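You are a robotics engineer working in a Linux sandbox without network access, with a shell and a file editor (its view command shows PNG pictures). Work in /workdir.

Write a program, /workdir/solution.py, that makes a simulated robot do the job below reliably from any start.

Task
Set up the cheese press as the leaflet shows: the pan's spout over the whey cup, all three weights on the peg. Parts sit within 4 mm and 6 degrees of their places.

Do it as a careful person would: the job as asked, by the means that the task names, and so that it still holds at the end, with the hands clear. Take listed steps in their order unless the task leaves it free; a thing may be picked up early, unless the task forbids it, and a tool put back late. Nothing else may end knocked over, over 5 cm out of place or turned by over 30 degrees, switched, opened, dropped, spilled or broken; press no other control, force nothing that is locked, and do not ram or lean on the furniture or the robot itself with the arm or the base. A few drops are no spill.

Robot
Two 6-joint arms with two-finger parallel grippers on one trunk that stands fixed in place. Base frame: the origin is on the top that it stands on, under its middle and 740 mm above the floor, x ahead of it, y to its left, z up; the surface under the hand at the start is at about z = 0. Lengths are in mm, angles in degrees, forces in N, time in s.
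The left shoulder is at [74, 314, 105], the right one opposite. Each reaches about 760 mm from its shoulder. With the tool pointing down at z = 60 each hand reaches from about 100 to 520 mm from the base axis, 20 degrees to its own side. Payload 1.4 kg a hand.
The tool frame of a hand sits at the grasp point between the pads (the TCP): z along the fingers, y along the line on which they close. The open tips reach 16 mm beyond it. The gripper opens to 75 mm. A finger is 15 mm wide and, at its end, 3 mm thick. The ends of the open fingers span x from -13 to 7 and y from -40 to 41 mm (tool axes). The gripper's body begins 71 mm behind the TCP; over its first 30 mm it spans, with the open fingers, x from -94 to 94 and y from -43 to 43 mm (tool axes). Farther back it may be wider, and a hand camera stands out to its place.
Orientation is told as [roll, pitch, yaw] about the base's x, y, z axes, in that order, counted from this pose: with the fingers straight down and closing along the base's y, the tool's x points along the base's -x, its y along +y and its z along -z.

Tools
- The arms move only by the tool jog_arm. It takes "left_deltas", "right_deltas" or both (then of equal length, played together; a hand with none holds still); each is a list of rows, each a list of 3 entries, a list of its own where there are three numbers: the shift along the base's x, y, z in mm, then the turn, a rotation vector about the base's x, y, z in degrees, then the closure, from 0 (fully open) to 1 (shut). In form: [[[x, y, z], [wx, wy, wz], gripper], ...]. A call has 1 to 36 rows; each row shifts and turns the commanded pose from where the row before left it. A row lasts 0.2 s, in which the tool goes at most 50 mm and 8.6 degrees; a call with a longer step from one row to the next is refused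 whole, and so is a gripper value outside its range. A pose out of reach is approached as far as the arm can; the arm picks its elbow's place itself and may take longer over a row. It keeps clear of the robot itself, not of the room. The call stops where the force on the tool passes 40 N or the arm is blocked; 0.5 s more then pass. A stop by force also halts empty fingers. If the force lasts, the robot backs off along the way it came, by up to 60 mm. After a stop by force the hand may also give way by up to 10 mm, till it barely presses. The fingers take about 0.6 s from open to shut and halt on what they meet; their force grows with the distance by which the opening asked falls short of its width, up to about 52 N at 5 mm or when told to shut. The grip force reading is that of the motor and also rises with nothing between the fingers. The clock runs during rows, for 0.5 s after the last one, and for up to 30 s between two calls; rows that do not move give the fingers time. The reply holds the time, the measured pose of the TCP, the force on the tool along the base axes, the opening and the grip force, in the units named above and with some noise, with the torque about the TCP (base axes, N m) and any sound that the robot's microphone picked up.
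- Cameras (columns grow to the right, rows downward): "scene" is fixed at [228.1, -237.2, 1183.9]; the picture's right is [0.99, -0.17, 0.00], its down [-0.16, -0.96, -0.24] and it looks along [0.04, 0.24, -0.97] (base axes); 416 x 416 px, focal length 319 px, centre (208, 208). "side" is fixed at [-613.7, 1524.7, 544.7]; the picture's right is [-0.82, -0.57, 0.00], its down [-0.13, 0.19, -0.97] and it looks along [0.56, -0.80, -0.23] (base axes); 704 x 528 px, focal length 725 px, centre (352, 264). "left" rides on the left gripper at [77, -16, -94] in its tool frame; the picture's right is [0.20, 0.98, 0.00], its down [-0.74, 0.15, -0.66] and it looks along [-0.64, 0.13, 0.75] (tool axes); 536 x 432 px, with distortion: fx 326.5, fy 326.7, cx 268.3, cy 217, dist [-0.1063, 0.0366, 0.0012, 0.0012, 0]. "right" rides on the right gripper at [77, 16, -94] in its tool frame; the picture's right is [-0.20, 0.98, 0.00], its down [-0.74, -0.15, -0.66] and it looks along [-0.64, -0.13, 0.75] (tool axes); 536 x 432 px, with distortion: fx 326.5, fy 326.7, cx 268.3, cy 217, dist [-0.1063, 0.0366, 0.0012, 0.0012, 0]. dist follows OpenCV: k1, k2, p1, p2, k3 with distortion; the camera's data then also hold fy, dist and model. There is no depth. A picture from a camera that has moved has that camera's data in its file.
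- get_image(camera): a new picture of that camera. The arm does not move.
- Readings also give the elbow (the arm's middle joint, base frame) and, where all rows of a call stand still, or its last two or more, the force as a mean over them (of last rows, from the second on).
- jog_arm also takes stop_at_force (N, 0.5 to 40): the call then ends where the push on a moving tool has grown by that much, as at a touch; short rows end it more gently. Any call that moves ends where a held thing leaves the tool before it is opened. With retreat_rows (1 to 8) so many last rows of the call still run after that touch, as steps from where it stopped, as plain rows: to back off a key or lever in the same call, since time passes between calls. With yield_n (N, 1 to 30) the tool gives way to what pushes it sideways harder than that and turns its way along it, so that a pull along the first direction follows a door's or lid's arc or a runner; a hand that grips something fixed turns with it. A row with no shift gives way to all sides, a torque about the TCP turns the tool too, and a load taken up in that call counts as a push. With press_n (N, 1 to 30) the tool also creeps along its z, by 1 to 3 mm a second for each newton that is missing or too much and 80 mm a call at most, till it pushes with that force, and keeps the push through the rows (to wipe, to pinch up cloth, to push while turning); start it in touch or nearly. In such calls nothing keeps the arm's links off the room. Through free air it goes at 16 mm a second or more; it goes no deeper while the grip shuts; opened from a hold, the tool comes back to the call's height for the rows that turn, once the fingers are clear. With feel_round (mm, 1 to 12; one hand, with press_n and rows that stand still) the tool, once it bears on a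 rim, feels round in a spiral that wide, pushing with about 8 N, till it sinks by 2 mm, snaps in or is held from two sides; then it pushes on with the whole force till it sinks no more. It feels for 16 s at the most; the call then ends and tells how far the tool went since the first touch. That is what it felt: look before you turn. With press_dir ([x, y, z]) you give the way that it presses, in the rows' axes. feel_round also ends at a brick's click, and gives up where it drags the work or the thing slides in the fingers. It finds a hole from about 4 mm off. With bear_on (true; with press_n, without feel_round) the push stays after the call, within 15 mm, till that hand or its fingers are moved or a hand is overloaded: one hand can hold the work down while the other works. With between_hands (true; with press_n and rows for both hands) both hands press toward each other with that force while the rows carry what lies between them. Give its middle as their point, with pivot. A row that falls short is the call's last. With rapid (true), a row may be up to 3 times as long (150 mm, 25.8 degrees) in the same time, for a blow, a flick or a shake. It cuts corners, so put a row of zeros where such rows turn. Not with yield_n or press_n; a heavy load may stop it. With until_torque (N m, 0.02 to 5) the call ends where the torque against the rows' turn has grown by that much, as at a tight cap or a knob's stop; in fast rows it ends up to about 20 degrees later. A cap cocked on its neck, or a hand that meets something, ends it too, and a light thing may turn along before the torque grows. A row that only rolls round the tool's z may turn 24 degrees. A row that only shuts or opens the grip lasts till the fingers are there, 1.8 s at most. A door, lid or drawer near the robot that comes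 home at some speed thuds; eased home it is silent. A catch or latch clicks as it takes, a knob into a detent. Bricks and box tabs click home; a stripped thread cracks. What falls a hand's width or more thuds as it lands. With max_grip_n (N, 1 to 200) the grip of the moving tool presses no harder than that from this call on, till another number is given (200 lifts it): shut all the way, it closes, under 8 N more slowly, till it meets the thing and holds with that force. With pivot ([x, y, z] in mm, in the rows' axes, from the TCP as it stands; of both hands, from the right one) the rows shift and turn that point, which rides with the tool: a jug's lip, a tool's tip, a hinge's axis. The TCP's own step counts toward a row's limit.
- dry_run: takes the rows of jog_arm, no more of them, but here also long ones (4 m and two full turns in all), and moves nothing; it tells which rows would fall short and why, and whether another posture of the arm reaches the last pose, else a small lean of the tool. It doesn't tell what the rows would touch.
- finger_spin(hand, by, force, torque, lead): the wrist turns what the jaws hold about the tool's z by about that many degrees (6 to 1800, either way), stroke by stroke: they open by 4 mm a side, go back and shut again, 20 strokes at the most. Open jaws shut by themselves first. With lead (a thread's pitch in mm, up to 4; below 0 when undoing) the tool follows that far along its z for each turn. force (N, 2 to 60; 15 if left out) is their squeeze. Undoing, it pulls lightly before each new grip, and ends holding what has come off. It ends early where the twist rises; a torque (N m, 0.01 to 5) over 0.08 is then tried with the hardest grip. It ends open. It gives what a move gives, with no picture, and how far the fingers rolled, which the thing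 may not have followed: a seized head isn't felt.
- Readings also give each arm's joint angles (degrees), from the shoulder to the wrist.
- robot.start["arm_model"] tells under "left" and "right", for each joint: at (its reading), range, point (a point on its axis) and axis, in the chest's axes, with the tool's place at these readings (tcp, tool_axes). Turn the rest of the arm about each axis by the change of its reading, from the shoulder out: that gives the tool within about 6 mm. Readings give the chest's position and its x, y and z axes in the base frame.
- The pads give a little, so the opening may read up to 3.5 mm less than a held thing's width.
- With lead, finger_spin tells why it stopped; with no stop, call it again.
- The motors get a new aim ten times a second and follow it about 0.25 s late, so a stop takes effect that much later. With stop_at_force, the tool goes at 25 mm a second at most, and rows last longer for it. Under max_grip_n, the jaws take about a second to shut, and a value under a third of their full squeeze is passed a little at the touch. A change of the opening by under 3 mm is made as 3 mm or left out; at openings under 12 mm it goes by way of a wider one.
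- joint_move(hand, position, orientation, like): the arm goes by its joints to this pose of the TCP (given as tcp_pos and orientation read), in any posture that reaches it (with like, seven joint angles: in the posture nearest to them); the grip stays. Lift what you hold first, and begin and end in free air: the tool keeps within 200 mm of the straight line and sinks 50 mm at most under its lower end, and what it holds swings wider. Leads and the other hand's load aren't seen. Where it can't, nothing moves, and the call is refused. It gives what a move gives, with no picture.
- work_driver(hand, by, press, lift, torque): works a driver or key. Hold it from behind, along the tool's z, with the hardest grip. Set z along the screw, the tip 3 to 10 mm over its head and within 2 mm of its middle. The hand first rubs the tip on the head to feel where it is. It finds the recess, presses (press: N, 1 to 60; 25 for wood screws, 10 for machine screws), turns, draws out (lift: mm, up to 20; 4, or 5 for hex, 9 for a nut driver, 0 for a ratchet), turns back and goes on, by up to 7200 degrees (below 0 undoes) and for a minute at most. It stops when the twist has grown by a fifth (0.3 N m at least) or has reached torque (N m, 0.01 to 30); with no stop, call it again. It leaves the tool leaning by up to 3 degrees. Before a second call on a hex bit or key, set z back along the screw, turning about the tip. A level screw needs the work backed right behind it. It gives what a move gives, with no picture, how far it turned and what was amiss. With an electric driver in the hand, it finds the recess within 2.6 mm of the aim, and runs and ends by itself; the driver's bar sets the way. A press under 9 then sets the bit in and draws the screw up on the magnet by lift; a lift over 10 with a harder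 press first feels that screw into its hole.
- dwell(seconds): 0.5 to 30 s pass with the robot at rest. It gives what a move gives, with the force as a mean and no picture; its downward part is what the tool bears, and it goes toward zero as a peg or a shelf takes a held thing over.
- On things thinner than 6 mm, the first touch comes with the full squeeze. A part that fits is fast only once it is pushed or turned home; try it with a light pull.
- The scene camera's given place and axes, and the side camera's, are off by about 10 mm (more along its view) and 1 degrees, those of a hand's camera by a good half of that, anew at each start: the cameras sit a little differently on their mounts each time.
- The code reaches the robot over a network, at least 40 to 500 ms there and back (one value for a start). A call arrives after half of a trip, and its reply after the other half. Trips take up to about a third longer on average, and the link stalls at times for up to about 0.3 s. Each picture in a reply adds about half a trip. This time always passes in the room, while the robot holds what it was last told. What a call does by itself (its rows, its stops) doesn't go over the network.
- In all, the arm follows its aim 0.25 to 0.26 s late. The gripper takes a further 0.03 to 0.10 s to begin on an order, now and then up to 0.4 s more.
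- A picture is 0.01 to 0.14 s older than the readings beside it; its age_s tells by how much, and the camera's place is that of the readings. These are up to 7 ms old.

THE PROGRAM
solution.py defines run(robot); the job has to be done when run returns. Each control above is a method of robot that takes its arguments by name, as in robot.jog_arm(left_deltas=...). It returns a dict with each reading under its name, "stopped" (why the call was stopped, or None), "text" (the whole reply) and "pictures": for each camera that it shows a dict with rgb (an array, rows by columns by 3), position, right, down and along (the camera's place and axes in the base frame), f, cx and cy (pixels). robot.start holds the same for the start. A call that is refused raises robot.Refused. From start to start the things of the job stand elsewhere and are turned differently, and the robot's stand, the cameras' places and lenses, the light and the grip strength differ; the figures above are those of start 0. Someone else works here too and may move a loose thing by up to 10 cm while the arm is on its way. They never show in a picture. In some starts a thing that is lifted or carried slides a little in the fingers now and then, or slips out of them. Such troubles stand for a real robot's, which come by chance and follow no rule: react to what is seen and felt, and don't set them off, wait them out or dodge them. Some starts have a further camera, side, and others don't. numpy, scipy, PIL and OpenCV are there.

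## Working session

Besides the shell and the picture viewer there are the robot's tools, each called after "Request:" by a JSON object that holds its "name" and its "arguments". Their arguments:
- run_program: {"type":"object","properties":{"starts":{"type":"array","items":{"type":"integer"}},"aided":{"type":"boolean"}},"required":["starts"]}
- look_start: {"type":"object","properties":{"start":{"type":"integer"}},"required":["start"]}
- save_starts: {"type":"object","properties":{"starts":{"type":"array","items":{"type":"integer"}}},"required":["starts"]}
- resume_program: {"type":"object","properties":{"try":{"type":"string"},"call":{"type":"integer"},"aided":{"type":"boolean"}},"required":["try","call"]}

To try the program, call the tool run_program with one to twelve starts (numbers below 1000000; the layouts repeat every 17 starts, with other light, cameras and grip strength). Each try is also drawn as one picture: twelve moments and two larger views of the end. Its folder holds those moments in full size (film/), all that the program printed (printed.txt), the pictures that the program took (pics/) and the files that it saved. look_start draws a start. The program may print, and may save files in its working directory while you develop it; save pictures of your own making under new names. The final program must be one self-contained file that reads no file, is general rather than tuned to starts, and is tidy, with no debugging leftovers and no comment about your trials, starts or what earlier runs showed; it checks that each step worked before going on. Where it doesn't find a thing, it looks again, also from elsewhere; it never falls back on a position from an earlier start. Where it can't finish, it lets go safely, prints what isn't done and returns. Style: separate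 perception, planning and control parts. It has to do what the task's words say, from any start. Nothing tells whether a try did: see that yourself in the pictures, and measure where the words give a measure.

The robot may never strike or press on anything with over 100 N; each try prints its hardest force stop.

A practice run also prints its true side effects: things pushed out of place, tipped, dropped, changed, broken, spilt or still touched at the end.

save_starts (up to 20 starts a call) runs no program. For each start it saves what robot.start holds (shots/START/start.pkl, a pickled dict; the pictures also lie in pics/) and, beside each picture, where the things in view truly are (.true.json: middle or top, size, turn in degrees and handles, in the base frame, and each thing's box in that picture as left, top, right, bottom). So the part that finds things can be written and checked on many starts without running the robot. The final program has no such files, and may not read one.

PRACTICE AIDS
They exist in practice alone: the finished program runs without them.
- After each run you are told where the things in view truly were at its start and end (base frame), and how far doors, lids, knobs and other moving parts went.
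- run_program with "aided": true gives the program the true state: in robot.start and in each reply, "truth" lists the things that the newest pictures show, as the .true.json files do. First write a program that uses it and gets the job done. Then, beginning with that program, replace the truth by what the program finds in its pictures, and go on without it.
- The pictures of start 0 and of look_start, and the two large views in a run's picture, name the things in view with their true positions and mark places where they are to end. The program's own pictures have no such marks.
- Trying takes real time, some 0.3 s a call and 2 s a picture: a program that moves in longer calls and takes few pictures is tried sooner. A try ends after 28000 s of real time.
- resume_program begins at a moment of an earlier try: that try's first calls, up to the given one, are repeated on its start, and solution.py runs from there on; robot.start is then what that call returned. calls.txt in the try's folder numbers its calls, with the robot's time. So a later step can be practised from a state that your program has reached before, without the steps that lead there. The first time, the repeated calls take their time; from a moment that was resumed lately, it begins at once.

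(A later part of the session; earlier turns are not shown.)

```bash
cd /workdir && cat src/9_job.py
```

```text
# ======================================================================================
# The job
# ======================================================================================

# A seat lies on a parent. The entry is the height over it at which the part first may touch, and
# guides are (thing, height) whose axes the part has to meet there. The play is the misfit allowed.
Seat = namedtuple('Seat', 'parent local entry guides play', defaults=((), 3.2))
TRIES = 9
SURE = .8
LANDED = 3.5


class Missing(Trouble):
    """A thing isn't where it was thought to be."""

    def __init__(self, thing):
        super().__init__(f'the {thing.kind.name} was not in sight')
        self.thing = thing


class NotFound(Trouble):
    """A thing is nowhere to be seen."""


def seat_pose(seat, height=0):
    """A pose over the seat. At the entry it is in line with the guides, wherever they truly stand."""
    pose = seat.parent.pose() @ seat.local
    offsets = [carry(inverse(pose) @ thing.pose(), np.array([(0, 0, z)]))[0, :2] for thing, z in seat.guides]
    return pose @ shift(*np.mean(offsets or [(0, 0)], axis=0) * np.clip(1.5 * height / seat.entry, 0, 1), height)


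def points_round(thing):
    return carry(thing.pose(), thing.shape.balls()[:, :3] * (1.2, 1.2, 1))


def points_at_stake(thing, seat):
    """Points round a thing's foot as it hovers over its seat, and round what it has to meet."""
    radius = thing.shape.half[1] * 1.1
    points = [carry(seat_pose(seat), ring(radius, seat.entry + z, 10)) for z in (1, HOVER + 8)]
    points += [carry(guide.pose(), ring(12, z - 40, 4)) for guide, z in seat.guides if guide.kind is POST]
    points += [carry(seat_pose(seat), ring(12, 30, 12, 90))] * (thing.kind is PAN)
    return np.concatenate(points)


def steepness(thing):
    """How steeply (a sine) a camera should look down on a thing."""
    return .8 if thing.kind is PAN else .45


def misfit(thing, seat):
    """How far a thing is from its seat: sideways, upward, and in degrees."""
    offset, period = inverse(seat_pose(seat)) @ thing.pose(), thing.kind.period
    yaw = (bearing(offset[:3, 0]) + period / 2) % period - period / 2 if period else 0
    return norm(offset[:2, 3]), offset[2, 3], np.hypot(tilt(offset), yaw)


def turned_as_it_is(thing, seat):
    """The turn on its seat that is nearest to how the thing lies."""
    yaw, period = bearing((inverse(seat_pose(seat)) @ thing.pose())[:3, 0]), thing.kind.period
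    return turn('z', period * np.round(yaw / period) if period else yaw)


def is_seated(thing, seat, leeway=0):
    across, above, angle = misfit(thing, seat)
    return max(across, abs(above) - 1.2, angle - .8) < seat.play + leeway


class Job:
    def __init__(self, robot):
        self.robot, self.world = robot, World(robot.start)
        self.hands = {limb: Hand(robot, name, limb) for name, limb in self.world.limbs.items()}
        add = self.world.add
        self.base, self.plate, self.mould, self.pan, self.follower, self.cup, self.rack, self.block = (
            add(kind) for kind in (BASE, PLATE, MOULD, PAN, FOLLOWER, CUP, RACK, BLOCK))
        self.weights, self.posts = [add(WEIGHT) for _ in range(3)], []
        self.todo, self.done = [], {}

    def leaflet(self):
        """The steps in their order. The holes that lie farthest from the rack are filled first."""
        base, rack_place = self.base, self.rack.pose()[:3, 3]
        shoulder = min((limb.kinematics.shoulder for limb in self.hands), key=lambda place: norm(place - rack_place))
        holes = sorted(shift(*HOLES.T, 20), key=lambda hole: -norm((base.pose() @ hole)[:3, 3] - shoulder))
        posts = sorted(self.posts, key=lambda post: norm(post.pose()[:3, 3] - shoulder))
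        weights = sorted(self.weights, key=lambda weight: -weight.pose()[0, 3])
        return [(self.cup, Seat(base, shift(CUP_SEAT, 0, 6), 5)),
                (self.pan, Seat(base, shift(z=50), 4, play=2.7)),
                (self.mould, Seat(base, shift(z=56), 14, [(self.pan, 10)], 2.4)),
                (self.follower, Seat(base, shift(z=111), 25, [(self.mould, 70)], 2.4)),
                (self.block, Seat(base, shift(z=123), 25, [(self.follower, 35)], 2.4)),
                *[(post, Seat(base, hole, 30)) for post, hole in zip(posts, holes)],
                (self.plate, Seat(base, shift(z=168), 37, [(post, 180) for post in posts])),
                *[(weight, Seat(base, shift(z=z), 273 - z, [(self.plate, 100)]))
                  for weight, z in zip(weights, (182, 208, 234))]]

    def on_table(self, pose):
        """A seat for a stopover."""
        return Seat(self.world.table, pose, BOARD, play=10)

    def sockets(self):
        """The seats in the rack."""
        return [Seat(self.rack, shift(x), 24) for x in SOCKETS]

    def seat_under(self, thing):
        """The seat or the socket over which the thing is, if any."""
        seats = [seat for part, seat in self.todo if part is thing] + self.sockets() * (thing.kind is POST)
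        return next((seat for seat in seats if misfit(thing, seat)[0] < 12), None)

    # ---------------------------------------------------------------- moving about

    def route(self, limb, joints, wanted=28):
        """Takes an arm to joint angles round all that is known to be in the way."""
        space = Space(self.world, limb, other_at=self.world.other(limb).joints())
        if norm(joints - limb.joints()) > 1:
            path = plan_route(space, limb.joints(), joints, self.world.random, wanted)
            self.hands[limb].follow(path[1:], LADEN if space.held else FAST)

    def travel(self, limb, tool):
        """Takes a hand to a pose by a clear route; the other arm makes way if it must."""
        joints, other = limb.kinematics.solve(tool), self.world.other(limb)
        if np.isnan(joints).any():
            raise OutOfReach('the pose is too far')
        if Space(self.world, limb, other_at=other.joints()).gaps(joints[None])[0, -1] < 15:
            self.rest(other)
        try:
            self.route(limb, joints)
        except OutOfReach:
            self.rest(other)
            self.route(limb, joints)

    def rest(self, limb, swings=(20, 50, 85, 125)):
        """Takes an arm out of the way, to the first of the swings at which it is clear of everything."""
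        self.route(limb, plan_rest(self.world, limb, swings))

    def unfold(self):
        """Lifts both hands straight off the table and swings them back, out of the scene camera's view."""
        for limb, hand in self.hands.items():
            tool = limb.pose()
            swing = bearing(tool[:3, 3] - limb.kinematics.shoulder)
            lean = turn('z', swing) @ turn('y', -16) @ turn('z', -swing)
            rise = hand.line(tool, frame((*tool[:2, 3], max(tool[2, 3], 185)), (lean @ tool)[:3, :3]))
            rests = np.array([beside_shoulder(limb, angle) for angle in (swing * limb.kinematics.side, PARKED)])
            hand.follow(np.r_[rise[1:], limb.kinematics.solve(rests)], FAST)

    # ---------------------------------------------------------------- looking

    def picture(self, name):
        return self.world.develop(name, self.robot.get_image(camera=name)['pictures'][name])

    def look(self, limb, wanted=()):
        """Takes a picture with a hand and measures what it shows. Returns the things that were seen."""
        return self.world.observe(self.picture(self.hands[limb].name), wanted)

    def watch(self, limb, points, other_at=None, least=25, **options):
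        """Brings a hand's camera to where it sees the points. Returns whether it got there."""
        other_at = self.world.other(limb).joints() if other_at is None else other_at
        for joints in plan_views(self.world, limb, points, other_at, least, **options)[:3]:
            try:
                self.route(limb, joints, least + 3)
            except OutOfReach:
                continue
            self.hands[limb].open(OPENING)
            return True
        return False

    def free_limbs(self, place):
        """The arms that hold nothing, the nearer to a place first."""
        limbs = [limb for limb in self.hands if not self.world.held_by(limb)]
        return sorted(limbs, key=lambda limb: norm(limb.kinematics.shoulder[:2] - place))

    def survey(self):
        """Finds all parts, and learns from the base where the arms truly are."""
        self.unfold()
        overview = self.picture('scene')
        for thing in self.world.things:
            self.world.find(overview, thing, TABLE_AREA)
        self.world.note_bare_table(overview)
        for limb in self.hands:
            self.world.calibrate(self.picture(self.hands[limb].name))
        for limb in self.hands:
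            self.learn_arm(limb)
        self.find_missing()
        self.rack.shape = rack(SOCKETS, False)
        for x in SOCKETS:
            post = self.world.add(POST)
            post.put(self.rack, self.rack.pose() @ shift(x), variance(.5, .5, .3, 1.5, 1.5, .1))
            post.located = True
            self.posts.append(post)
        self.todo = self.leaflet()

    def learn_arm(self, limb):
        """Looks at the base from several sides, and searches for it anew after every second miss."""
        visited, seen = [], 0
        while seen < 3 and len(visited) < 8:
            if not self.base.located:
                self.search(self.base)
            self.watch(limb, carry(self.base.pose(), ring(100, 50, 16)), least=45, unlike=visited, distance=280)
            visited.append(limb.joints())
            picture = self.picture(self.hands[limb].name)
            self.world.calibrate(picture)
            if self.base in self.world.observe(picture, [self.base]):
                seen += 1
            elif len(visited) - seen in (2, 4):
                self.base.located = False
        self.rest(limb)

    def find_missing(self):
        for thing in self.world.things:
            if not thing.located:
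                self.search(thing)

    def look_again(self, thing):
        """Whether a thing that did not show is in its place after all, as seen from other sides."""
        thing.in_doubt = True
        try:
            for limb in self.free_limbs(thing.pose()[:2, 3]):
                self.watch(limb, points_round(thing), least=35, unlike=[limb.joints()], distance=280, steep=.6)
                if thing in self.look(limb, [thing]):
                    return True
            return False
        finally:
            thing.in_doubt = False

    def search(self, thing):
        """Searches near a thing's last place, then everywhere; at last for a poorer likeness, too."""
        last, grid = thing.last_place, mesh((230, 410), range(-520, 600, 180))
        rounds = [(TABLE_AREA, grid)]
        if last is not None:
            rounds = [(around(last, 130), [last, last]), (TABLE_AREA, grid[norm(grid - last, axis=1).argsort()])]
        if not any(self.sweep(thing, area, centres, strictness) for strictness in (1, .7) for area, centres in rounds):
            raise NotFound(f'the {thing.kind.name} was not found')

    def sweep(self, thing, area, centres, strictness):
        """Looks over an area from above the table, then round the centres with the hands."""
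        world, visited = self.world, []
        for limb in self.hands:
            self.rest(limb, (PARKED, 85, 50))
        overview, bearers = self.picture('scene'), [self.rack] + [other.parent for other in world.things]
        world.review(overview, [other for other in world.located() if not other.parent and other not in bearers])
        if world.find(overview, thing, area, strictness):
            return True
        for centre in centres:
            limb = self.free_limbs(centre)[0]
            if self.watch(limb, ring(100, 20, 12, *centre), least=35, unlike=visited[-1:], distance=320, steep=.7):
                visited.append(limb.joints())
                picture = self.picture(self.hands[limb].name)
                world.observe(picture, ())
                if world.find(picture, thing, around(centre, 170), strictness):
                    return True
        return False

    # ---------------------------------------------------------------- picking up

    def pick(self, thing, seat):
        """Grips a thing and lifts it, unless it only needs a nudge. Returns the move that the grasp is for."""
        world, grip, move = self.world, thing.kind.grip, None
        self.see_facing(thing)
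        across, above, _ = misfit(thing, seat)
        lift = 0 if is_seated(thing, seat, 4) else max(38, (across < 20) * (seat.entry + HOVER - above))
        for _ in range(4):
            last, move = move, plan_move(world, thing, lift, seat_pose(seat), seat.entry, move and move.limb)
            limb, hand = move.limb, self.hands[move.limb]
            ready = thing.pose() @ move.grasp @ shift(z=-APPROACH)
            off = to_twist(inverse(ready) @ limb.pose())
            if last and norm(off[:3]) < 14 and norm(off[3:]) < 12:
                break
            hand.open(grip.opening)
            self.travel(limb, ready)
            self.expect(limb, thing)
        try:
            self.grip(hand, thing, move.grasp)
        except Trouble:
            thing.spoilt.append(thing.pose() @ move.grasp)
            world.disturb(thing)
            hand.open(grip.opening)
            hand.glide(limb.pose() @ shift(z=-(inverse(ready) @ limb.pose())[2, 3]))
            raise
        world.take(limb, thing, move.grasp)
        hand.settle(shift(z=lift) @ limb.pose(), across=6, along=6, tries=2)
        self.expect(limb, thing)
        if thing.gripped_at_end():
            raise Trouble(f'the {thing.kind.name} slid through the fingers')
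        return move

    def grip(self, hand, thing, grasp):
        """Comes in with a last look on the way, shuts the fingers, and checks how wide they stand."""
        grip = thing.kind.grip
        hand.settle(thing.pose() @ grasp @ shift(z=-32), across=2.5, along=3, tries=2)
        self.expect(hand.limb, thing)
        hand.settle(thing.pose() @ grasp, across=1.6, along=1.6, tries=4)
        hand.shut(grip.force)
        if not hand.holds(grip.width):
            raise Trouble(f'the fingers shut to {hand.limb.width:.0f} mm on the {thing.kind.name}')

    def expect(self, limb, thing):
        """Looks at a thing. Neither it nor any other that should show may be gone."""
        if thing not in self.look(limb, [thing]):
            raise Missing(thing)
        if self.world.suspects:
            raise Missing(self.world.suspects[0])

    def view(self, limb, thing, unlike=()):
        """Takes a good look at a thing; at the pan from above, for its spout."""
        self.watch(limb, points_round(thing), least=28, unlike=unlike, steep=steepness(thing))
        self.expect(limb, thing)

    def see_facing(self, thing):
        """Looks at a thing from above until it shows which way it faces."""
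        visited = []
        while not thing.facing_known:
            if len(visited) == 4:
                raise Trouble(f'the {thing.kind.name} does not show which way it faces')
            limb = self.free_limbs(thing.pose()[:2, 3])[0]
            self.watch(limb, carry(thing.pose(), ring(95, 18, 16)), least=35, unlike=visited, distance=260)
            visited.append(limb.joints())
            self.expect(limb, thing)

    # ---------------------------------------------------------------- putting down

    def place(self, thing, seat):
        """Carries the held thing over its seat, lines it up by sight, and lowers it. Leaves it gripped."""
        limb, hand, goal = thing.parent, self.hands[thing.parent], seat_pose(seat)
        turned = plan_placing(self.world, limb, thing, inverse(thing.local), goal, seat.entry)
        clear = standoff(goal, seat.entry)

        def tool_at(height):
            return seat_pose(seat, height) @ turned @ inverse(thing.local)

        if is_seated(thing, seat, 4):
            turned = turned_as_it_is(thing, seat)
            self.post_watcher(thing, seat, tool_at)
            if self.lower(hand, thing, seat, tool_at):
                return
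        self.draw_out(hand, thing)
        self.travel(limb, tool_at(clear))
        for _ in range(3):
            self.world.let_slide(thing, 1.5)
            self.line_up(hand, thing, seat, tool_at)
            try:
                hand.settle(tool_at(seat.entry + 3.5), thing.local[:3, 3], 1.1, 2.5, 6)
                if self.lower(hand, thing, seat, tool_at):
                    return
            except (Missing, OutOfReach):
                hand.press(tool_at(clear))
                raise
            hand.press(tool_at(seat.entry + HOVER))
        raise Trouble(f'the {thing.kind.name} would not go in')

    def draw_out(self, hand, thing):
        """Lifts the held thing straight out of the seat or socket that it may be in."""
        seat = self.seat_under(thing)
        depth = seat.entry - misfit(thing, seat)[1] if seat else -np.inf
        if depth > -6:
            hand.settle(shift(z=depth + HOVER + 3) @ hand.limb.pose(), across=6, along=6, tries=2)

    def post_watcher(self, thing, seat, tool_at, doubt=None):
        """Brings the free hand to where it sees the held thing meet its seat, and is in nobody's way."""
        limb, watcher = thing.parent, self.world.other(thing.parent)
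        sweep = limb.kinematics.solve(np.array([limb.pose(), tool_at(0), tool_at(0) @ shift(z=-RETREAT)]))
        sweep = sweep[~np.isnan(sweep).any(1)]
        if not self.watch(watcher, points_at_stake(thing, seat), sweep, doubt=doubt, steep=steepness(thing)):
            self.rest(watcher)

    def line_up(self, hand, thing, seat, tool_at):
        """Hovers the thing over its seat. The other hand watches, from further sides while doubt is left."""
        limb, hover, mate = hand.limb, seat.entry + HOVER, seat.guides[0][0] if seat.guides else seat.parent
        for view in range(1 if mate is self.world.table else 3):
            doubt = self.world.doubt_between(thing, mate)
            if view and spread(doubt) < SURE and thing.facing_known:
                break
            self.post_watcher(thing, seat, tool_at, doubt)
            for round_ in range(4):
                self.check(thing, seat)
                off = to_twist(inverse(limb.pose()) @ tool_at(hover))
                if norm(off[3:]) > 15:
                    raise Trouble(f'the {thing.kind.name} has turned in the hand')
                if view + round_ and norm(hand.miss(tool_at(hover), thing.local[:3, 3])[:2]) < 2.5:
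                    break
                hand.settle(tool_at(hover), thing.local[:3, 3], 2, 3, 2)

    def check(self, thing, seat):
        """Both hands look at the held thing and at what it goes on."""
        supports = [support for support, _ in seat.guides] + [self.base] * (seat.parent is self.base)
        seen = set()
        for limb in (thing.parent, self.world.other(thing.parent)):
            seen.update(self.look(limb, [thing] + supports))
        if thing not in seen:
            raise Missing(thing)
        if supports and not seen.intersection(supports):
            raise Missing(self.base)

    def lower(self, hand, thing, seat, tool_at):
        """Lowers the thing and brings it to the middle of its seat. Returns whether it is seen to sit."""
        guides = [guide for guide, _ in seat.guides]
        stack = [thing] + [guide for guide in guides if guide.kind in (MOULD, FOLLOWER, PLATE)]
        for round_ in range(5):
            stuck = self.descend(hand, thing, seat, tool_at)
            self.world.touch(thing, guides)
            self.check(thing, seat)
            _, above, angle = misfit(thing, seat)
            middle = seat_pose(seat)[:2, 3] - np.mean([part.pose()[:2, 3] for part in stack], axis=0)
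            centred = norm(middle) < 1 + .3 * round_ + (seat.play - 2.4) / 2 if guides else True
            askew = thing.kind is PAN and angle > 2 + .4 * round_
            if stuck or round_ == 4 or above < LANDED and centred and not askew:
                break
            if above < LANDED:
                tool = tool_at(1.5) if askew else shift(*middle, np.clip(1.5 - above, 0, 1.5)) @ hand.limb.pose()
                hand.settle(tool, thing.local[:3, 3], .6, 1.5, 4)
        return is_seated(thing, seat, 1.2)

    def descend(self, hand, thing, seat, tool_at):
        """Goes down in steps, pushing a little where the thing sticks. Returns whether it stayed stuck."""
        above, push = misfit(thing, seat)[1], 0
        while above > (LANDED if push else 2.6) and push < 12:
            step = 6 if push or above > seat.entry - 10 or above < 12 else min(20, above - 6)
            hand.press(tool_at(max(above - step, .5)), push, 1.5 * (push > 3))
            before, above = above, misfit(thing, seat)[1]
            push = push + 3 if before - above < 1.5 else 0
        if push:
            hand.press(hand.limb.pose())
        return push >= 12 and above > LANDED

    def release(self, thing, parent):
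        """Lets go without a jerk, draws back along the fingers, and looks at the thing."""
        limb = thing.parent
        hand = self.hands[limb]
        hand.unload()
        self.world.leave(thing, parent)
        hand.open(release_width(thing.kind))
        hand.glide(limb.pose() @ shift(z=-RETREAT))
        wanted = [thing] + [parent] * (parent is self.base)
        seen = self.look(limb, wanted) + self.look(self.world.other(limb), wanted)
        if thing not in seen or thing.kind is PAN:
            self.view(limb, thing)
        self.see_facing(thing)

    def set_aside(self, thing):
        """Puts the held thing down where it can stand, to be gripped anew."""
        if thing.kind is POST:
            others = [post for post in self.posts if post is not thing]
            seat = max(self.sockets(), key=lambda socket: min(misfit(post, socket)[0] for post in others))
        else:
            seat = self.on_table(plan_stopover(self.world, thing))
        self.place(thing, seat)
        self.release(thing, self.rack if thing.kind is POST else None)

    # ---------------------------------------------------------------- the steps

    def fit(self, thing, seat):
        """Brings one part to its seat from wherever it is, and sees that it sits there."""
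        setbacks, trouble, leeway = 0, None, 0
        for _ in range(TRIES):
            try:
                if trouble:
                    last, trouble = trouble, None
                    self.recover(last)
                self.find_missing()
                move = None
                if not thing.held:
                    move, setbacks = self.pick(thing, seat), 0
                if setbacks >= 2:
                    self.set_aside(thing)
                elif move and norm(move.goal - seat_pose(seat)) > 25:
                    self.place(thing, self.on_table(move.goal))
                    self.release(thing, None)
                else:
                    limb = thing.parent
                    self.place(thing, seat)
                    self.release(thing, seat.parent)
                    if not is_seated(thing, seat, leeway):
                        self.view(limb, thing, [limb.joints()])
                    if is_seated(thing, seat, leeway):
                        return
                    leeway = min(leeway + .6, 1.2)
            except NotFound:
                raise
            except Trouble as error:
                trouble, setbacks = error, setbacks + 1
        raise Trouble(f'the {thing.kind.name} is not in its place' + (f': {trouble}' if trouble else ''))

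    def recover(self, trouble):
        """Brings the belief up to date after something has gone amiss."""
        missing = trouble.thing if isinstance(trouble, Missing) else None
        if missing and not missing.held and not self.look_again(missing):
            self.world.lose(missing)
        for limb, hand in self.hands.items():
            thing = self.world.held_by(limb)
            if not thing:
                continue
            hand.wait()
            if hand.holds(thing.kind.grip.width):
                self.world.let_slide(thing, 8 if thing is missing else 2)
                self.look(limb, [thing])
            if not hand.holds(thing.kind.grip.width) or thing.gripped_at_end() and self.seat_under(thing):
                self.follow_fall(hand, thing)

    def follow_fall(self, hand, thing):
        """A thing that has slipped is looked for in the seat under it, or else counts as lost."""
        seat = self.seat_under(thing)
        if seat:
            self.world.drop(thing, seat_pose(seat))
            self.release(thing, seat.parent)
        else:
            self.world.lose(thing)
            hand.open(thing.kind.grip.opening)

    def assemble(self):
        while self.todo:
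            thing, seat = self.todo[0]
            self.fit(thing, seat)
            self.done[thing] = self.todo.pop(0)[1]

    def inspect(self):
        """Looks the press over from both sides, and puts what is not in its place back on the list."""
        points = carry(self.base.pose(), np.r_[ring(75, 60, 10), ring(50, 220, 6)])
        for limb in self.hands:
            if self.watch(limb, points, least=40, distance=330):
                self.look(limb, list(self.done))
            for thing, _ in self.misplaced():
                with suppress(Missing):
                    self.view(limb, thing, [limb.joints()])
            self.rest(limb)
        self.todo = self.misplaced()

    def misplaced(self):
        return [(thing, seat) for thing, seat in self.done.items() if not is_seated(thing, seat, 3)]

    def withdraw(self):
        """Puts down whatever a hand still holds, and takes both hands away."""
        for limb, hand in self.hands.items():
            thing = self.world.held_by(limb)
            with suppress(Trouble):
                if thing:
                    self.set_aside(thing)
            with suppress(Trouble):
                if thing and thing.held:
                    hand.sink()
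                    self.release(thing, None)
            with suppress(Trouble):
                self.rest(limb)


def run(robot):
    job = Job(robot)
    try:
        job.survey()
        job.assemble()
        job.inspect()
    except (Trouble, ValueError) as trouble:
        print(f'Stopped: {trouble}.')
    job.withdraw()
    if job.todo or not job.done:
        print('Not in place:', ', '.join(thing.kind.name for thing, _ in job.todo) or 'all parts')
    else:
        print('The cheese press is set up.')
```

```bash
cd /workdir && cat src/6_sight.py
```

```text
# ======================================================================================
# Perception: finding parts and keeping track of them
# ======================================================================================

FIT_NOISE = variance([.25] * 3, [.15] * 3)
SIZE_DOUBT = .5
NEST_PLAY = .9
GOOD_FIT = .4
POST_END, POST_END_CONTRAST = 183, .7
TABLE_AREA = ((110, 530), (-620, 700))
# Ramps, from 0 at the first value to 1 at the second, of brightness, warmth, greenness and warmth in the dark.
COLOURS = {'wood': [(0, 70, 105), (1, .25, .42)],
           'blue': [(1, -.05, -.25)],
           'steel': [(0, 35, 60), (1, .6, .45), (1, -.25, -.1)],
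           'pale': [(0, 80, 120), (1, .5, .38), (1, -.25, -.1)],
           'curd': [(0, 70, 110), (1, .55, .42), (2, .025, .06)],
           'iron': [(0, 170, 110), (3, .38, .26), (1, -.35, -.2)],
           'dark': [(0, 160, 110)]}


def colour_score(picture, poses, spots):
    """How well the colours suit a part at each pose (told from the camera); unseen spots are undecided."""
    score = 1
    for colour, points in spots.items():
        points = carry(poses, points)
        pixels = picture.project(points)
        x, y = np.moveaxis(np.clip(np.rint(pixels), 0, picture.size - 1).astype(int), -1, 0)
        red, green, blue = np.moveaxis(picture.image[y, x], -1, 0)
        bright = np.maximum(np.maximum(red, green), blue)
        values = (bright, (red - blue) / (bright + 10), (green - (red + blue) / 2) / (bright + 10),
                  (red - blue) / (bright + 45))
        suits = np.prod([np.clip((values[i] - zero) / (one - zero), 0, 1) for i, zero, one in COLOURS[colour]], axis=0)
        seen = picture.holds(pixels, 0) * picture.free[y, x] * (points[..., 2] > 20)
        score = score * (seen * suits + (1 - seen) * .45).mean(-1)
    return score ** (1 / len(spots))


def scan(picture, camera, kind, places):
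    """The places at which an upright part is likely, as poses, best first."""
    if not len(places):
        return []
    view = inverse(camera)
    colour = colour_score(picture, view @ frame(places), kind.spots)
    pixel = np.median(norm(places - camera[:3, 3], axis=1)) / picture.focal[0]
    slack = min(SLACKS, key=lambda s: abs(s * pixel - 5))

    def edge_score(at, points, directions):
        some = np.unique(np.linspace(0, len(points) - 1, 110).astype(int))
        seen = carry(view, at[:, None] + points[some])
        normals = picture.normals(seen[len(seen) // 2], directions[some] @ view[:3, :3].T)[1]
        return picture.edge_score(picture.project(seen), normals, slack)

    def outline(shape, eye):
        points, directions = shape.outline(eye, max(3 * pixel, 4))
        keep = ~hidden(eye, points, [(np.eye(4), shape.solids, -.3)])
        return points[keep], directions[keep]

    core = Shape(kind.shape.solids[:4], *([edge for edge in edges if edge.x == edge.y == 0]
                                          for edges in (kind.shape.rims, kind.shape.walls)))
    score, yaw = np.zeros(len(places)), np.zeros(len(places))
    cells = np.unique(places[:, :2] // (30 * pixel + 10), axis=0, return_inverse=True)[1].ravel()
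    for cell in range(cells.max() + 1):
        at = places[cells == cell]
        score[cells == cell] = edge_score(at, *outline(core, camera[:3, 3] - at.mean(0)))
    if kind is RACK:
        tree, merit, yaws = KDTree(places), np.r_[score + .2 * colour, 0], np.arange(0, 360, 1.5)
        rows = carry(turn('z', yaws), np.outer(SOCKETS, (1, 0, 0)))
        keep = np.argsort(-merit[:-1])[:1200]
        places, colour = places[keep], colour[keep]
        scores = merit[tree.query(places[:, None] + rows[:, None], distance_upper_bound=3)[1]].sum(2)
        score, yaw = scores.max(0), yaws[scores.argmax(0)]
    elif kind.period:
        keep = np.argsort(-score - colour)[:400]
        places, colour, yaws = places[keep], colour[keep], np.arange(0, kind.period, 4)
        points, directions = outline(kind.shape, np.array([0, 0, 2000.]))
        scores = np.array([edge_score(places, carry(t, points), carry(t, directions)) for t in turn('z', yaws)])
        score, yaw = scores.max(0), yaws[scores.argmax(0)]
    found = []
    for i in np.argsort(-score - .4 * colour)[:600]:
        if all(norm(places[i] - pose[:3, 3]) > 16 for pose in found):
            found.append(frame(places[i]) @ turn('z', yaw[i]))
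    return found


class Thing(Body):
    """A part in the room."""

    def __init__(self, belief, kind):
        super().__init__(belief, None, np.eye(4), np.zeros((6, 6)))
        self.kind, self.shape, self.located = kind, kind.shape, False
        self.home, self.last_place, self.refuted, self.spoilt = None, None, [], []
        self.facing_known, self.in_doubt, self.fell = True, False, False

    def put(self, parent, pose, doubt):
        super().put(parent, pose, doubt)
        self.facing_known = self.kind is not PAN

    @property
    def held(self):
        return isinstance(self.parent, Limb)

    def gripped_at_end(self):
        """Whether the held thing has slid down so far that the fingers have only its very top."""
        return inverse(self.local)[2, 3] > max(self.kind.grip.heights) + 19

    def slide(self, amount):
        """The doubt that a slide and a swivel between the pads bring."""
        about_pads = adjoint(inverse(self.local))
        return amount ** 2 * about_pads @ variance(1, .4, 1, .8, 1.6, .8) @ about_pads.T

    def stray(self):
        """How far the thing may have strayed unseen and yet be near."""
        if self.held:
            return self.slide(5)
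        return variance(2.5, 2.5, 2, 2, 2, 3) if self.parent else resting_doubt(self.kind, 10, 8)


def resting_doubt(kind, across, yaw):
    """A part lies on the table or on a board, or aslant on a board's edge."""
    if kind is BASE:
        return variance(across, across, .1, .03, .03, yaw)
    if kind is RACK:
        return variance(across, across, .5, .3, .3, yaw)
    slant = min(7.5, 280 / kind.shape.reach)
    return variance(across, across, 3, slant, slant, yaw if kind.period else .1)


def fit_noise(thing, camera):
    """What one fit is off by. The distance is judged by the thing's size, and so is the least sure."""
    ray = (inverse(thing.pose()) @ camera.pose())[:3, 3] - thing.shape.middle
    along = np.r_[ray, 0, 0, 0] * SIZE_DOUBT / thing.shape.reach
    return FIT_NOISE + np.outer(along, along)


def outdoes(fit, other, lead):
    """Whether a fit is plainly the better one, and matches at least so many more edge points."""
    better = fit.quality > max(other.quality + .12, GOOD_FIT + .05) and fit.points > .7 * other.points
    return better and (fit.quality - other.quality) * fit.points > lead


def around(place, reach):
    return [(middle - reach, middle + reach) for middle in place]


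class World:
    """All that is known of the robot and the parts."""

    def __init__(self, start):
        self.belief, self.random = Belief(), np.random.default_rng(0)
        told = {name: Picture(start['pictures'][name]).told_pose for name in ('scene', 'left', 'right')}
        self.limbs = {hand: Limb(self.belief, side, read_tool(start, hand), told[hand])
                      for hand, side in (('left', 1), ('right', -1))}
        self.cameras = {hand: limb.camera for hand, limb in self.limbs.items()}
        self.cameras['scene'] = Body(self.belief, None, told['scene'], variance(7, 7, 13, .7, .7, .7))
        self.table = Body(self.belief, None, np.eye(4), np.zeros((6, 6)))
        self.things, self.suspects = [], []
        self.bare_places, self.vacated = np.zeros((0, 3)), []

    def add(self, kind):
        self.things.append(Thing(self.belief, kind))
        return self.things[-1]

    def located(self):
        return [thing for thing in self.things if thing.located]

    def other(self, limb):
        return next(other for other in self.limbs.values() if other is not limb)

    def held_by(self, limb):
        return next((thing for thing in self.located() if thing.parent is limb), None)

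    def take(self, limb, thing, grasp):
        """The thing now rides in the hand, about as the grasp had it."""
        if not thing.parent:
            thing.home = frame(thing.pose()[:3, 3]) @ turn('z', bearing(thing.pose()[:3, 0]))
            if tilt(thing.pose()) < 4:
                self.vacated.append((thing.home[:3, 3], thing.shape.half[1]))
        thing.put(limb, limb.pose() @ inverse(grasp), np.zeros((6, 6)))
        self.let_slide(thing, 1.5)
        limb.load = ((5, tuple(TCP + carry(thing.local, thing.shape.middle[None] * (0, 0, .6))[0]), thing.kind.mass),)

    def let_slide(self, thing, amount):
        thing.loosen(thing.slide(amount))

    def touch(self, thing, others):
        """The held thing has met the others: it may have slid in the fingers, and pushed them aside."""
        self.let_slide(thing, 1)
        for other in others:
            other.loosen(variance(1.2, 1.2, .1, .1, .1, .3))

    def nest(self, thing, guide):
        """A thing that is down in or on a round guide is about on that guide's axis."""
        expected, doubt = self.belief.expect(thing, guide, FIT_NOISE)
        information = variance(1, 1, 0, 0, 0, 0) / NEST_PLAY ** 2
        off = np.r_[-expected[:2, 3] @ expected[:2, :2], 0, 0, 0, 0]
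        step = np.linalg.solve(np.linalg.inv(doubt) + information, information @ off)
        self.belief.absorb(thing, guide, Fit(expected @ from_twist(step), information, 1, 0), FIT_NOISE)

    def disturb(self, thing):
        """The fingers may have pushed the thing."""
        thing.put(thing.parent, thing.pose(), thing.stray())

    def lose(self, thing):
        """The thing has left the hand, or isn't where it was thought to stand."""
        thing.last_place, thing.fell = thing.pose()[:2, 3], thing.held
        if thing.held:
            thing.parent.load = ()
        elif not thing.parent:
            thing.refuted.append(thing.last_place)
        thing.put(None, thing.pose(), np.zeros((6, 6)))
        thing.located = False

    def drop(self, thing, pose):
        """The held thing has probably fallen on to this place."""
        thing.put(thing.parent, frame(pose[:3, 3]) @ turn('z', bearing(thing.pose()[:3, 0])), thing.stray())

    def leave(self, thing, parent):
        """The thing now stands where the hand left it."""
        thing.parent.load = ()
        thing.put(parent, thing.pose(), variance(1.5, 1.5, 2, 1.5, 1.5, 1.5))
        if parent:
            parent.loosen(variance(.5, .5, .02, .01, .01, .2))

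    def develop(self, name, data):
        """A picture from the named camera, with the hand's own gripper blanked."""
        picture = Picture(data)
        picture.camera, picture.limb = self.cameras[name], self.limbs.get(name)
        if picture.limb:
            picture.limb.read(picture.told_pose @ inverse(picture.limb.told_mount))
            picture.mask(gripper_solids(picture.limb.width), picture.camera.local)
        return picture

    def blockers(self, viewer, thing=None):
        """All that can hide the thing from a camera, but for the viewer's own arm."""
        blockers = [(other.pose(), other.shape.solids, 0) for other in self.located() if other is not thing]
        return blockers + [blocker for limb in self.limbs.values() if limb is not viewer for blocker in limb.blockers()]

    def tracker(self, picture, thing, shape=None):
        blockers = self.blockers(picture.limb, thing) + (picture.limb.blockers()[:1] if picture.limb else [])
        view = inverse(picture.camera.pose())
        return Tracker(picture, shape or thing.shape, [(view @ pose, solids, grow) for pose, solids, grow in blockers])

    def doubt_between(self, thing, other):
        """The covariance of a thing's place from another's, in the base frame's axes."""
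        axes = thing.pose()[:3, :3]
        return axes @ self.belief.expect(thing, other, FIT_NOISE)[1][:3, :3] @ axes.T

    def share_seen(self, limb, tool, points):
        """The share of the points that the hand's camera would see from a tool pose."""
        camera = tool @ limb.camera.local
        seen = carry(inverse(camera), points)
        framed = (np.abs(seen[:, :2]) < seen[:, 2:] * (.75, .6)).all(1)
        blockers = self.blockers(limb) + [(tool, gripper_solids(OPENING), 3)]
        return np.mean(framed & ~hidden(camera[:3, 3], points, blockers))

    def calibrate(self, picture):
        """Finds the hand camera's true place from the open fingers, if that is still to do."""
        limb, free = picture.limb, picture.free
        if limb.calibrated:
            return
        picture.free, picture.maps = np.ones_like(free), {}
        expected, doubt = self.belief.expect(limb, picture.camera, FIT_NOISE)
        fit = Tracker(picture, finger_outline(limb.width)).fit(expected, doubt, self.random)
        limb.calibrated = fit.quality > .65
        if limb.calibrated:
            self.belief.absorb(limb, picture.camera, fit, FIT_NOISE)
        picture.mask(gripper_solids(limb.width), picture.camera.local)

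    def try_fit(self, picture, thing, stray=0):
        expected, doubt = self.belief.expect(thing, picture.camera, fit_noise(thing, picture.camera) + stray)
        return self.tracker(picture, thing).fit(expected, doubt, self.random)

    def measure(self, picture, thing, wanted):
        """Fits a thing near where it is believed to be, and learns from it if the fit is good."""
        least = 25 if wanted else 50
        if len(self.tracker(picture, thing).visible(inverse(picture.camera.pose()) @ thing.pose())[0]) < least:
            return False
        if wanted:
            thing.loosen(thing.stray() * (.006 if thing.held else .003))
        if thing.kind is POST and thing.parent is picture.limb:
            self.find_end(picture, thing)
        fit = self.try_fit(picture, thing)
        if wanted and fit.quality < .7 and fit.points >= 45:
            wide = self.try_fit(picture, thing, thing.stray())
            if outdoes(wide, fit, 30 if thing.kind is BASE else 0):
                thing.loosen(thing.stray())
                fit = wide
        good = fit.quality > GOOD_FIT and fit.points >= least
        if good:
            self.belief.absorb(thing, picture.camera, fit, fit_noise(thing, picture.camera))
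            if wanted and thing.kind is PAN:
                self.find_spout(picture, thing)
        elif not thing.parent and fit.points >= 100 and fit.quality < (.32 if thing.kind is BASE else .2):
            if all(norm(place - thing.pose()[:2, 3]) > 20 for place in thing.refuted):
                self.suspects.append(thing)
        return good

    def find_end(self, picture, post):
        """Learns how far a post has slid down from where its top shows between the fingers."""
        pose = inverse(picture.camera.pose()) @ post.pose()
        heights = np.arange(min(inverse(post.local)[2, 3], 165) - 25, POST_END - 9, .5)
        strips = turn('z', bearing(inverse(pose)[:3, 3]) + np.arange(-20, 21, 5))
        pixels = picture.project(carry(pose @ strips, np.outer(heights, (0, 0, 1)) + (8, 0, 0)))
        shades = np.log(cv2.remap(picture.image, pixels.astype(np.float32), None, cv2.INTER_LINEAR) + 25)
        change = np.median(norm(shades[:, 4:] - shades[:, :-4], axis=2), axis=0) * picture.holds(pixels).all(0)[4:]
        ends = heights[4:][change > POST_END_CONTRAST]
        if len(ends):
            post.put(post.parent, post.pose() @ shift(z=ends[0] - POST_END), post.slide(2))

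    def find_spout(self, picture, pan):
        """Learns which way the pan faces if its spout shows, where it is expected or anywhere round it."""
        tracker, expected = self.tracker(picture, pan, SPOUT), inverse(picture.camera.pose()) @ pan.pose()

        def score(pose):
            points, directions = tracker.visible(pose)
            if len(points) < 25:
                return 0
            edges = picture.normals(carry(pose, points), directions @ pose[:3, :3].T)
            return picture.edge_score(*edges, 2) * np.sqrt(min(len(points), 80))

        for yaws in ([0], np.arange(0, 360, 2.5)):
            pose = max(expected @ turn('z', yaws), key=score)
            fit = tracker.refine(pose, pose, variance(.5, .5, .5, .3, .3, 2))
            if fit.quality > .53 and fit.points >= 25:
                yaw = bearing((inverse(expected) @ fit.pose)[:3, 0])
                if abs(yaw) > 1.5:
                    pan.put(pan.parent, pan.pose() @ turn('z', yaw), variance(3, 3, 2, 2, 2, 1))
                    self.measure(picture, pan, False)
                pan.facing_known = True
                return

    def observe(self, picture, wanted):
        """Measures the wanted things and any others near by, surest first.

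        Returns those that were seen, and those that they stand on.
        """
        view, order, self.suspects = inverse(picture.camera.pose()), [], []
        for thing in self.located():
            middle = carry(view @ thing.pose(), thing.shape.middle[None])[0]
            near = middle[2] > 30 and norm(middle) < 480 and (np.abs(middle[:2]) < middle[2] + thing.shape.reach).all()
            if thing in wanted or near and thing.kind is not RACK:
                order.append((thing.kind is not BASE, -np.prod(thing.shape.half[:2]) / norm(middle) ** 2, thing))
        order.sort(key=lambda entry: entry[:2])
        seen = [thing for *_, thing in order if self.measure(picture, thing, thing in wanted)]
        seen += [thing.parent for thing in seen if thing.parent in self.things]
        self.suspects = [thing for thing in self.suspects if thing not in seen]
        return seen

    def review(self, picture, things):
        """Looks round for those of the things that are plainly gone from their places."""
        for thing in things:
            fit = self.try_fit(picture, thing)
            if fit.points >= 25 and fit.quality * colour_score(picture, fit.pose, thing.kind.spots) < .15:
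                pose = thing.pose()
                if not self.find(picture, thing, around(pose[:2, 3], 130)):
                    thing.put(None, pose, resting_doubt(thing.kind, 4, 4))
                    thing.located = True

    def note_bare_table(self, picture):
        """Notes where the table between the arms is bare."""
        places = mesh(range(130, 470, 15), range(-200, 260, 15), [0])
        poses = inverse(picture.camera.pose()) @ frame(places)
        self.bare_places = places[colour_score(picture, poses, {'pale': ring(10, 0, 6)}) > .9]

    def vacant(self, picture, thing, poses):
        """The poses at which the thing would neither show nor stand where another one is known to."""
        eye, points = picture.camera.pose()[:3, 3], carry(poses, next(iter(thing.kind.spots.values()))[::2])
        rays = points.reshape(-1, 3) - eye
        beyond = eye + rays * (1 + 30 / norm(rays, axis=1, keepdims=True))
        others = [other for other in self.located() if thing not in (other, other.parent)]
        covered = hidden(eye, beyond, [(other.pose(), other.shape.solids, 1) for other in others])
        free = covered.reshape(points.shape[:-1]).mean(-1) < .55
        feet = poses[:, None, :3, 3] * (1, 1, 0) + np.outer((3, 12), (0, 0, 1))
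        for other in () if thing.fell else others:
            free &= other.shape.distance(carry(inverse(other.pose()), feet)).min(1) > 0
        return free

    def find(self, picture, thing, area, strictness=1):
        """Searches an area for a thing, wherever it was thought to be. Returns whether it is there."""
        camera, kind, best = picture.camera.pose(), thing.kind, (0,)
        places = mesh(*(np.arange(low, high, 4) for low, high in area), [kind.rest])
        places = places[colour_score(picture, inverse(camera) @ frame(places), kind.spots) > .6 * strictness]
        for place in thing.refuted[-2:] * (picture.limb is None):
            places = places[norm(places[:, :2] - place, axis=1) > 12]
        for pose in scan(picture, camera, kind, places[self.vacant(picture, thing, frame(places))])[:6]:
            thing.put(None, pose, resting_doubt(kind, 5, 3))
            fit = self.try_fit(picture, thing)
            colour = colour_score(picture, fit.pose, kind.spots)
            merit = fit.quality * colour * (fit.points >= 20)
            if merit > best[0] and self.vacant(picture, thing, camera @ fit.pose[None])[0]:
                best = merit, pose, fit
        thing.located = best[0] > (.3 if kind is RACK else .36) * strictness
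        if thing.located:
            _, pose, fit = best
            thing.put(None, pose, resting_doubt(kind, 60, 20))
            expected, doubt = self.belief.expect(thing, picture.camera, FIT_NOISE)
            fit = self.tracker(picture, thing).refine(fit.pose, expected, doubt)
            self.belief.absorb(thing, picture.camera, fit, FIT_NOISE)
        return thing.located


def read_tool(reply, hand):
    axes = Rotation.from_euler('xyz', reply[hand + '_orientation'], degrees=True).as_matrix()
    return frame(reply[hand + '_tcp_pos'], axes) @ FINGERS_DOWN
```

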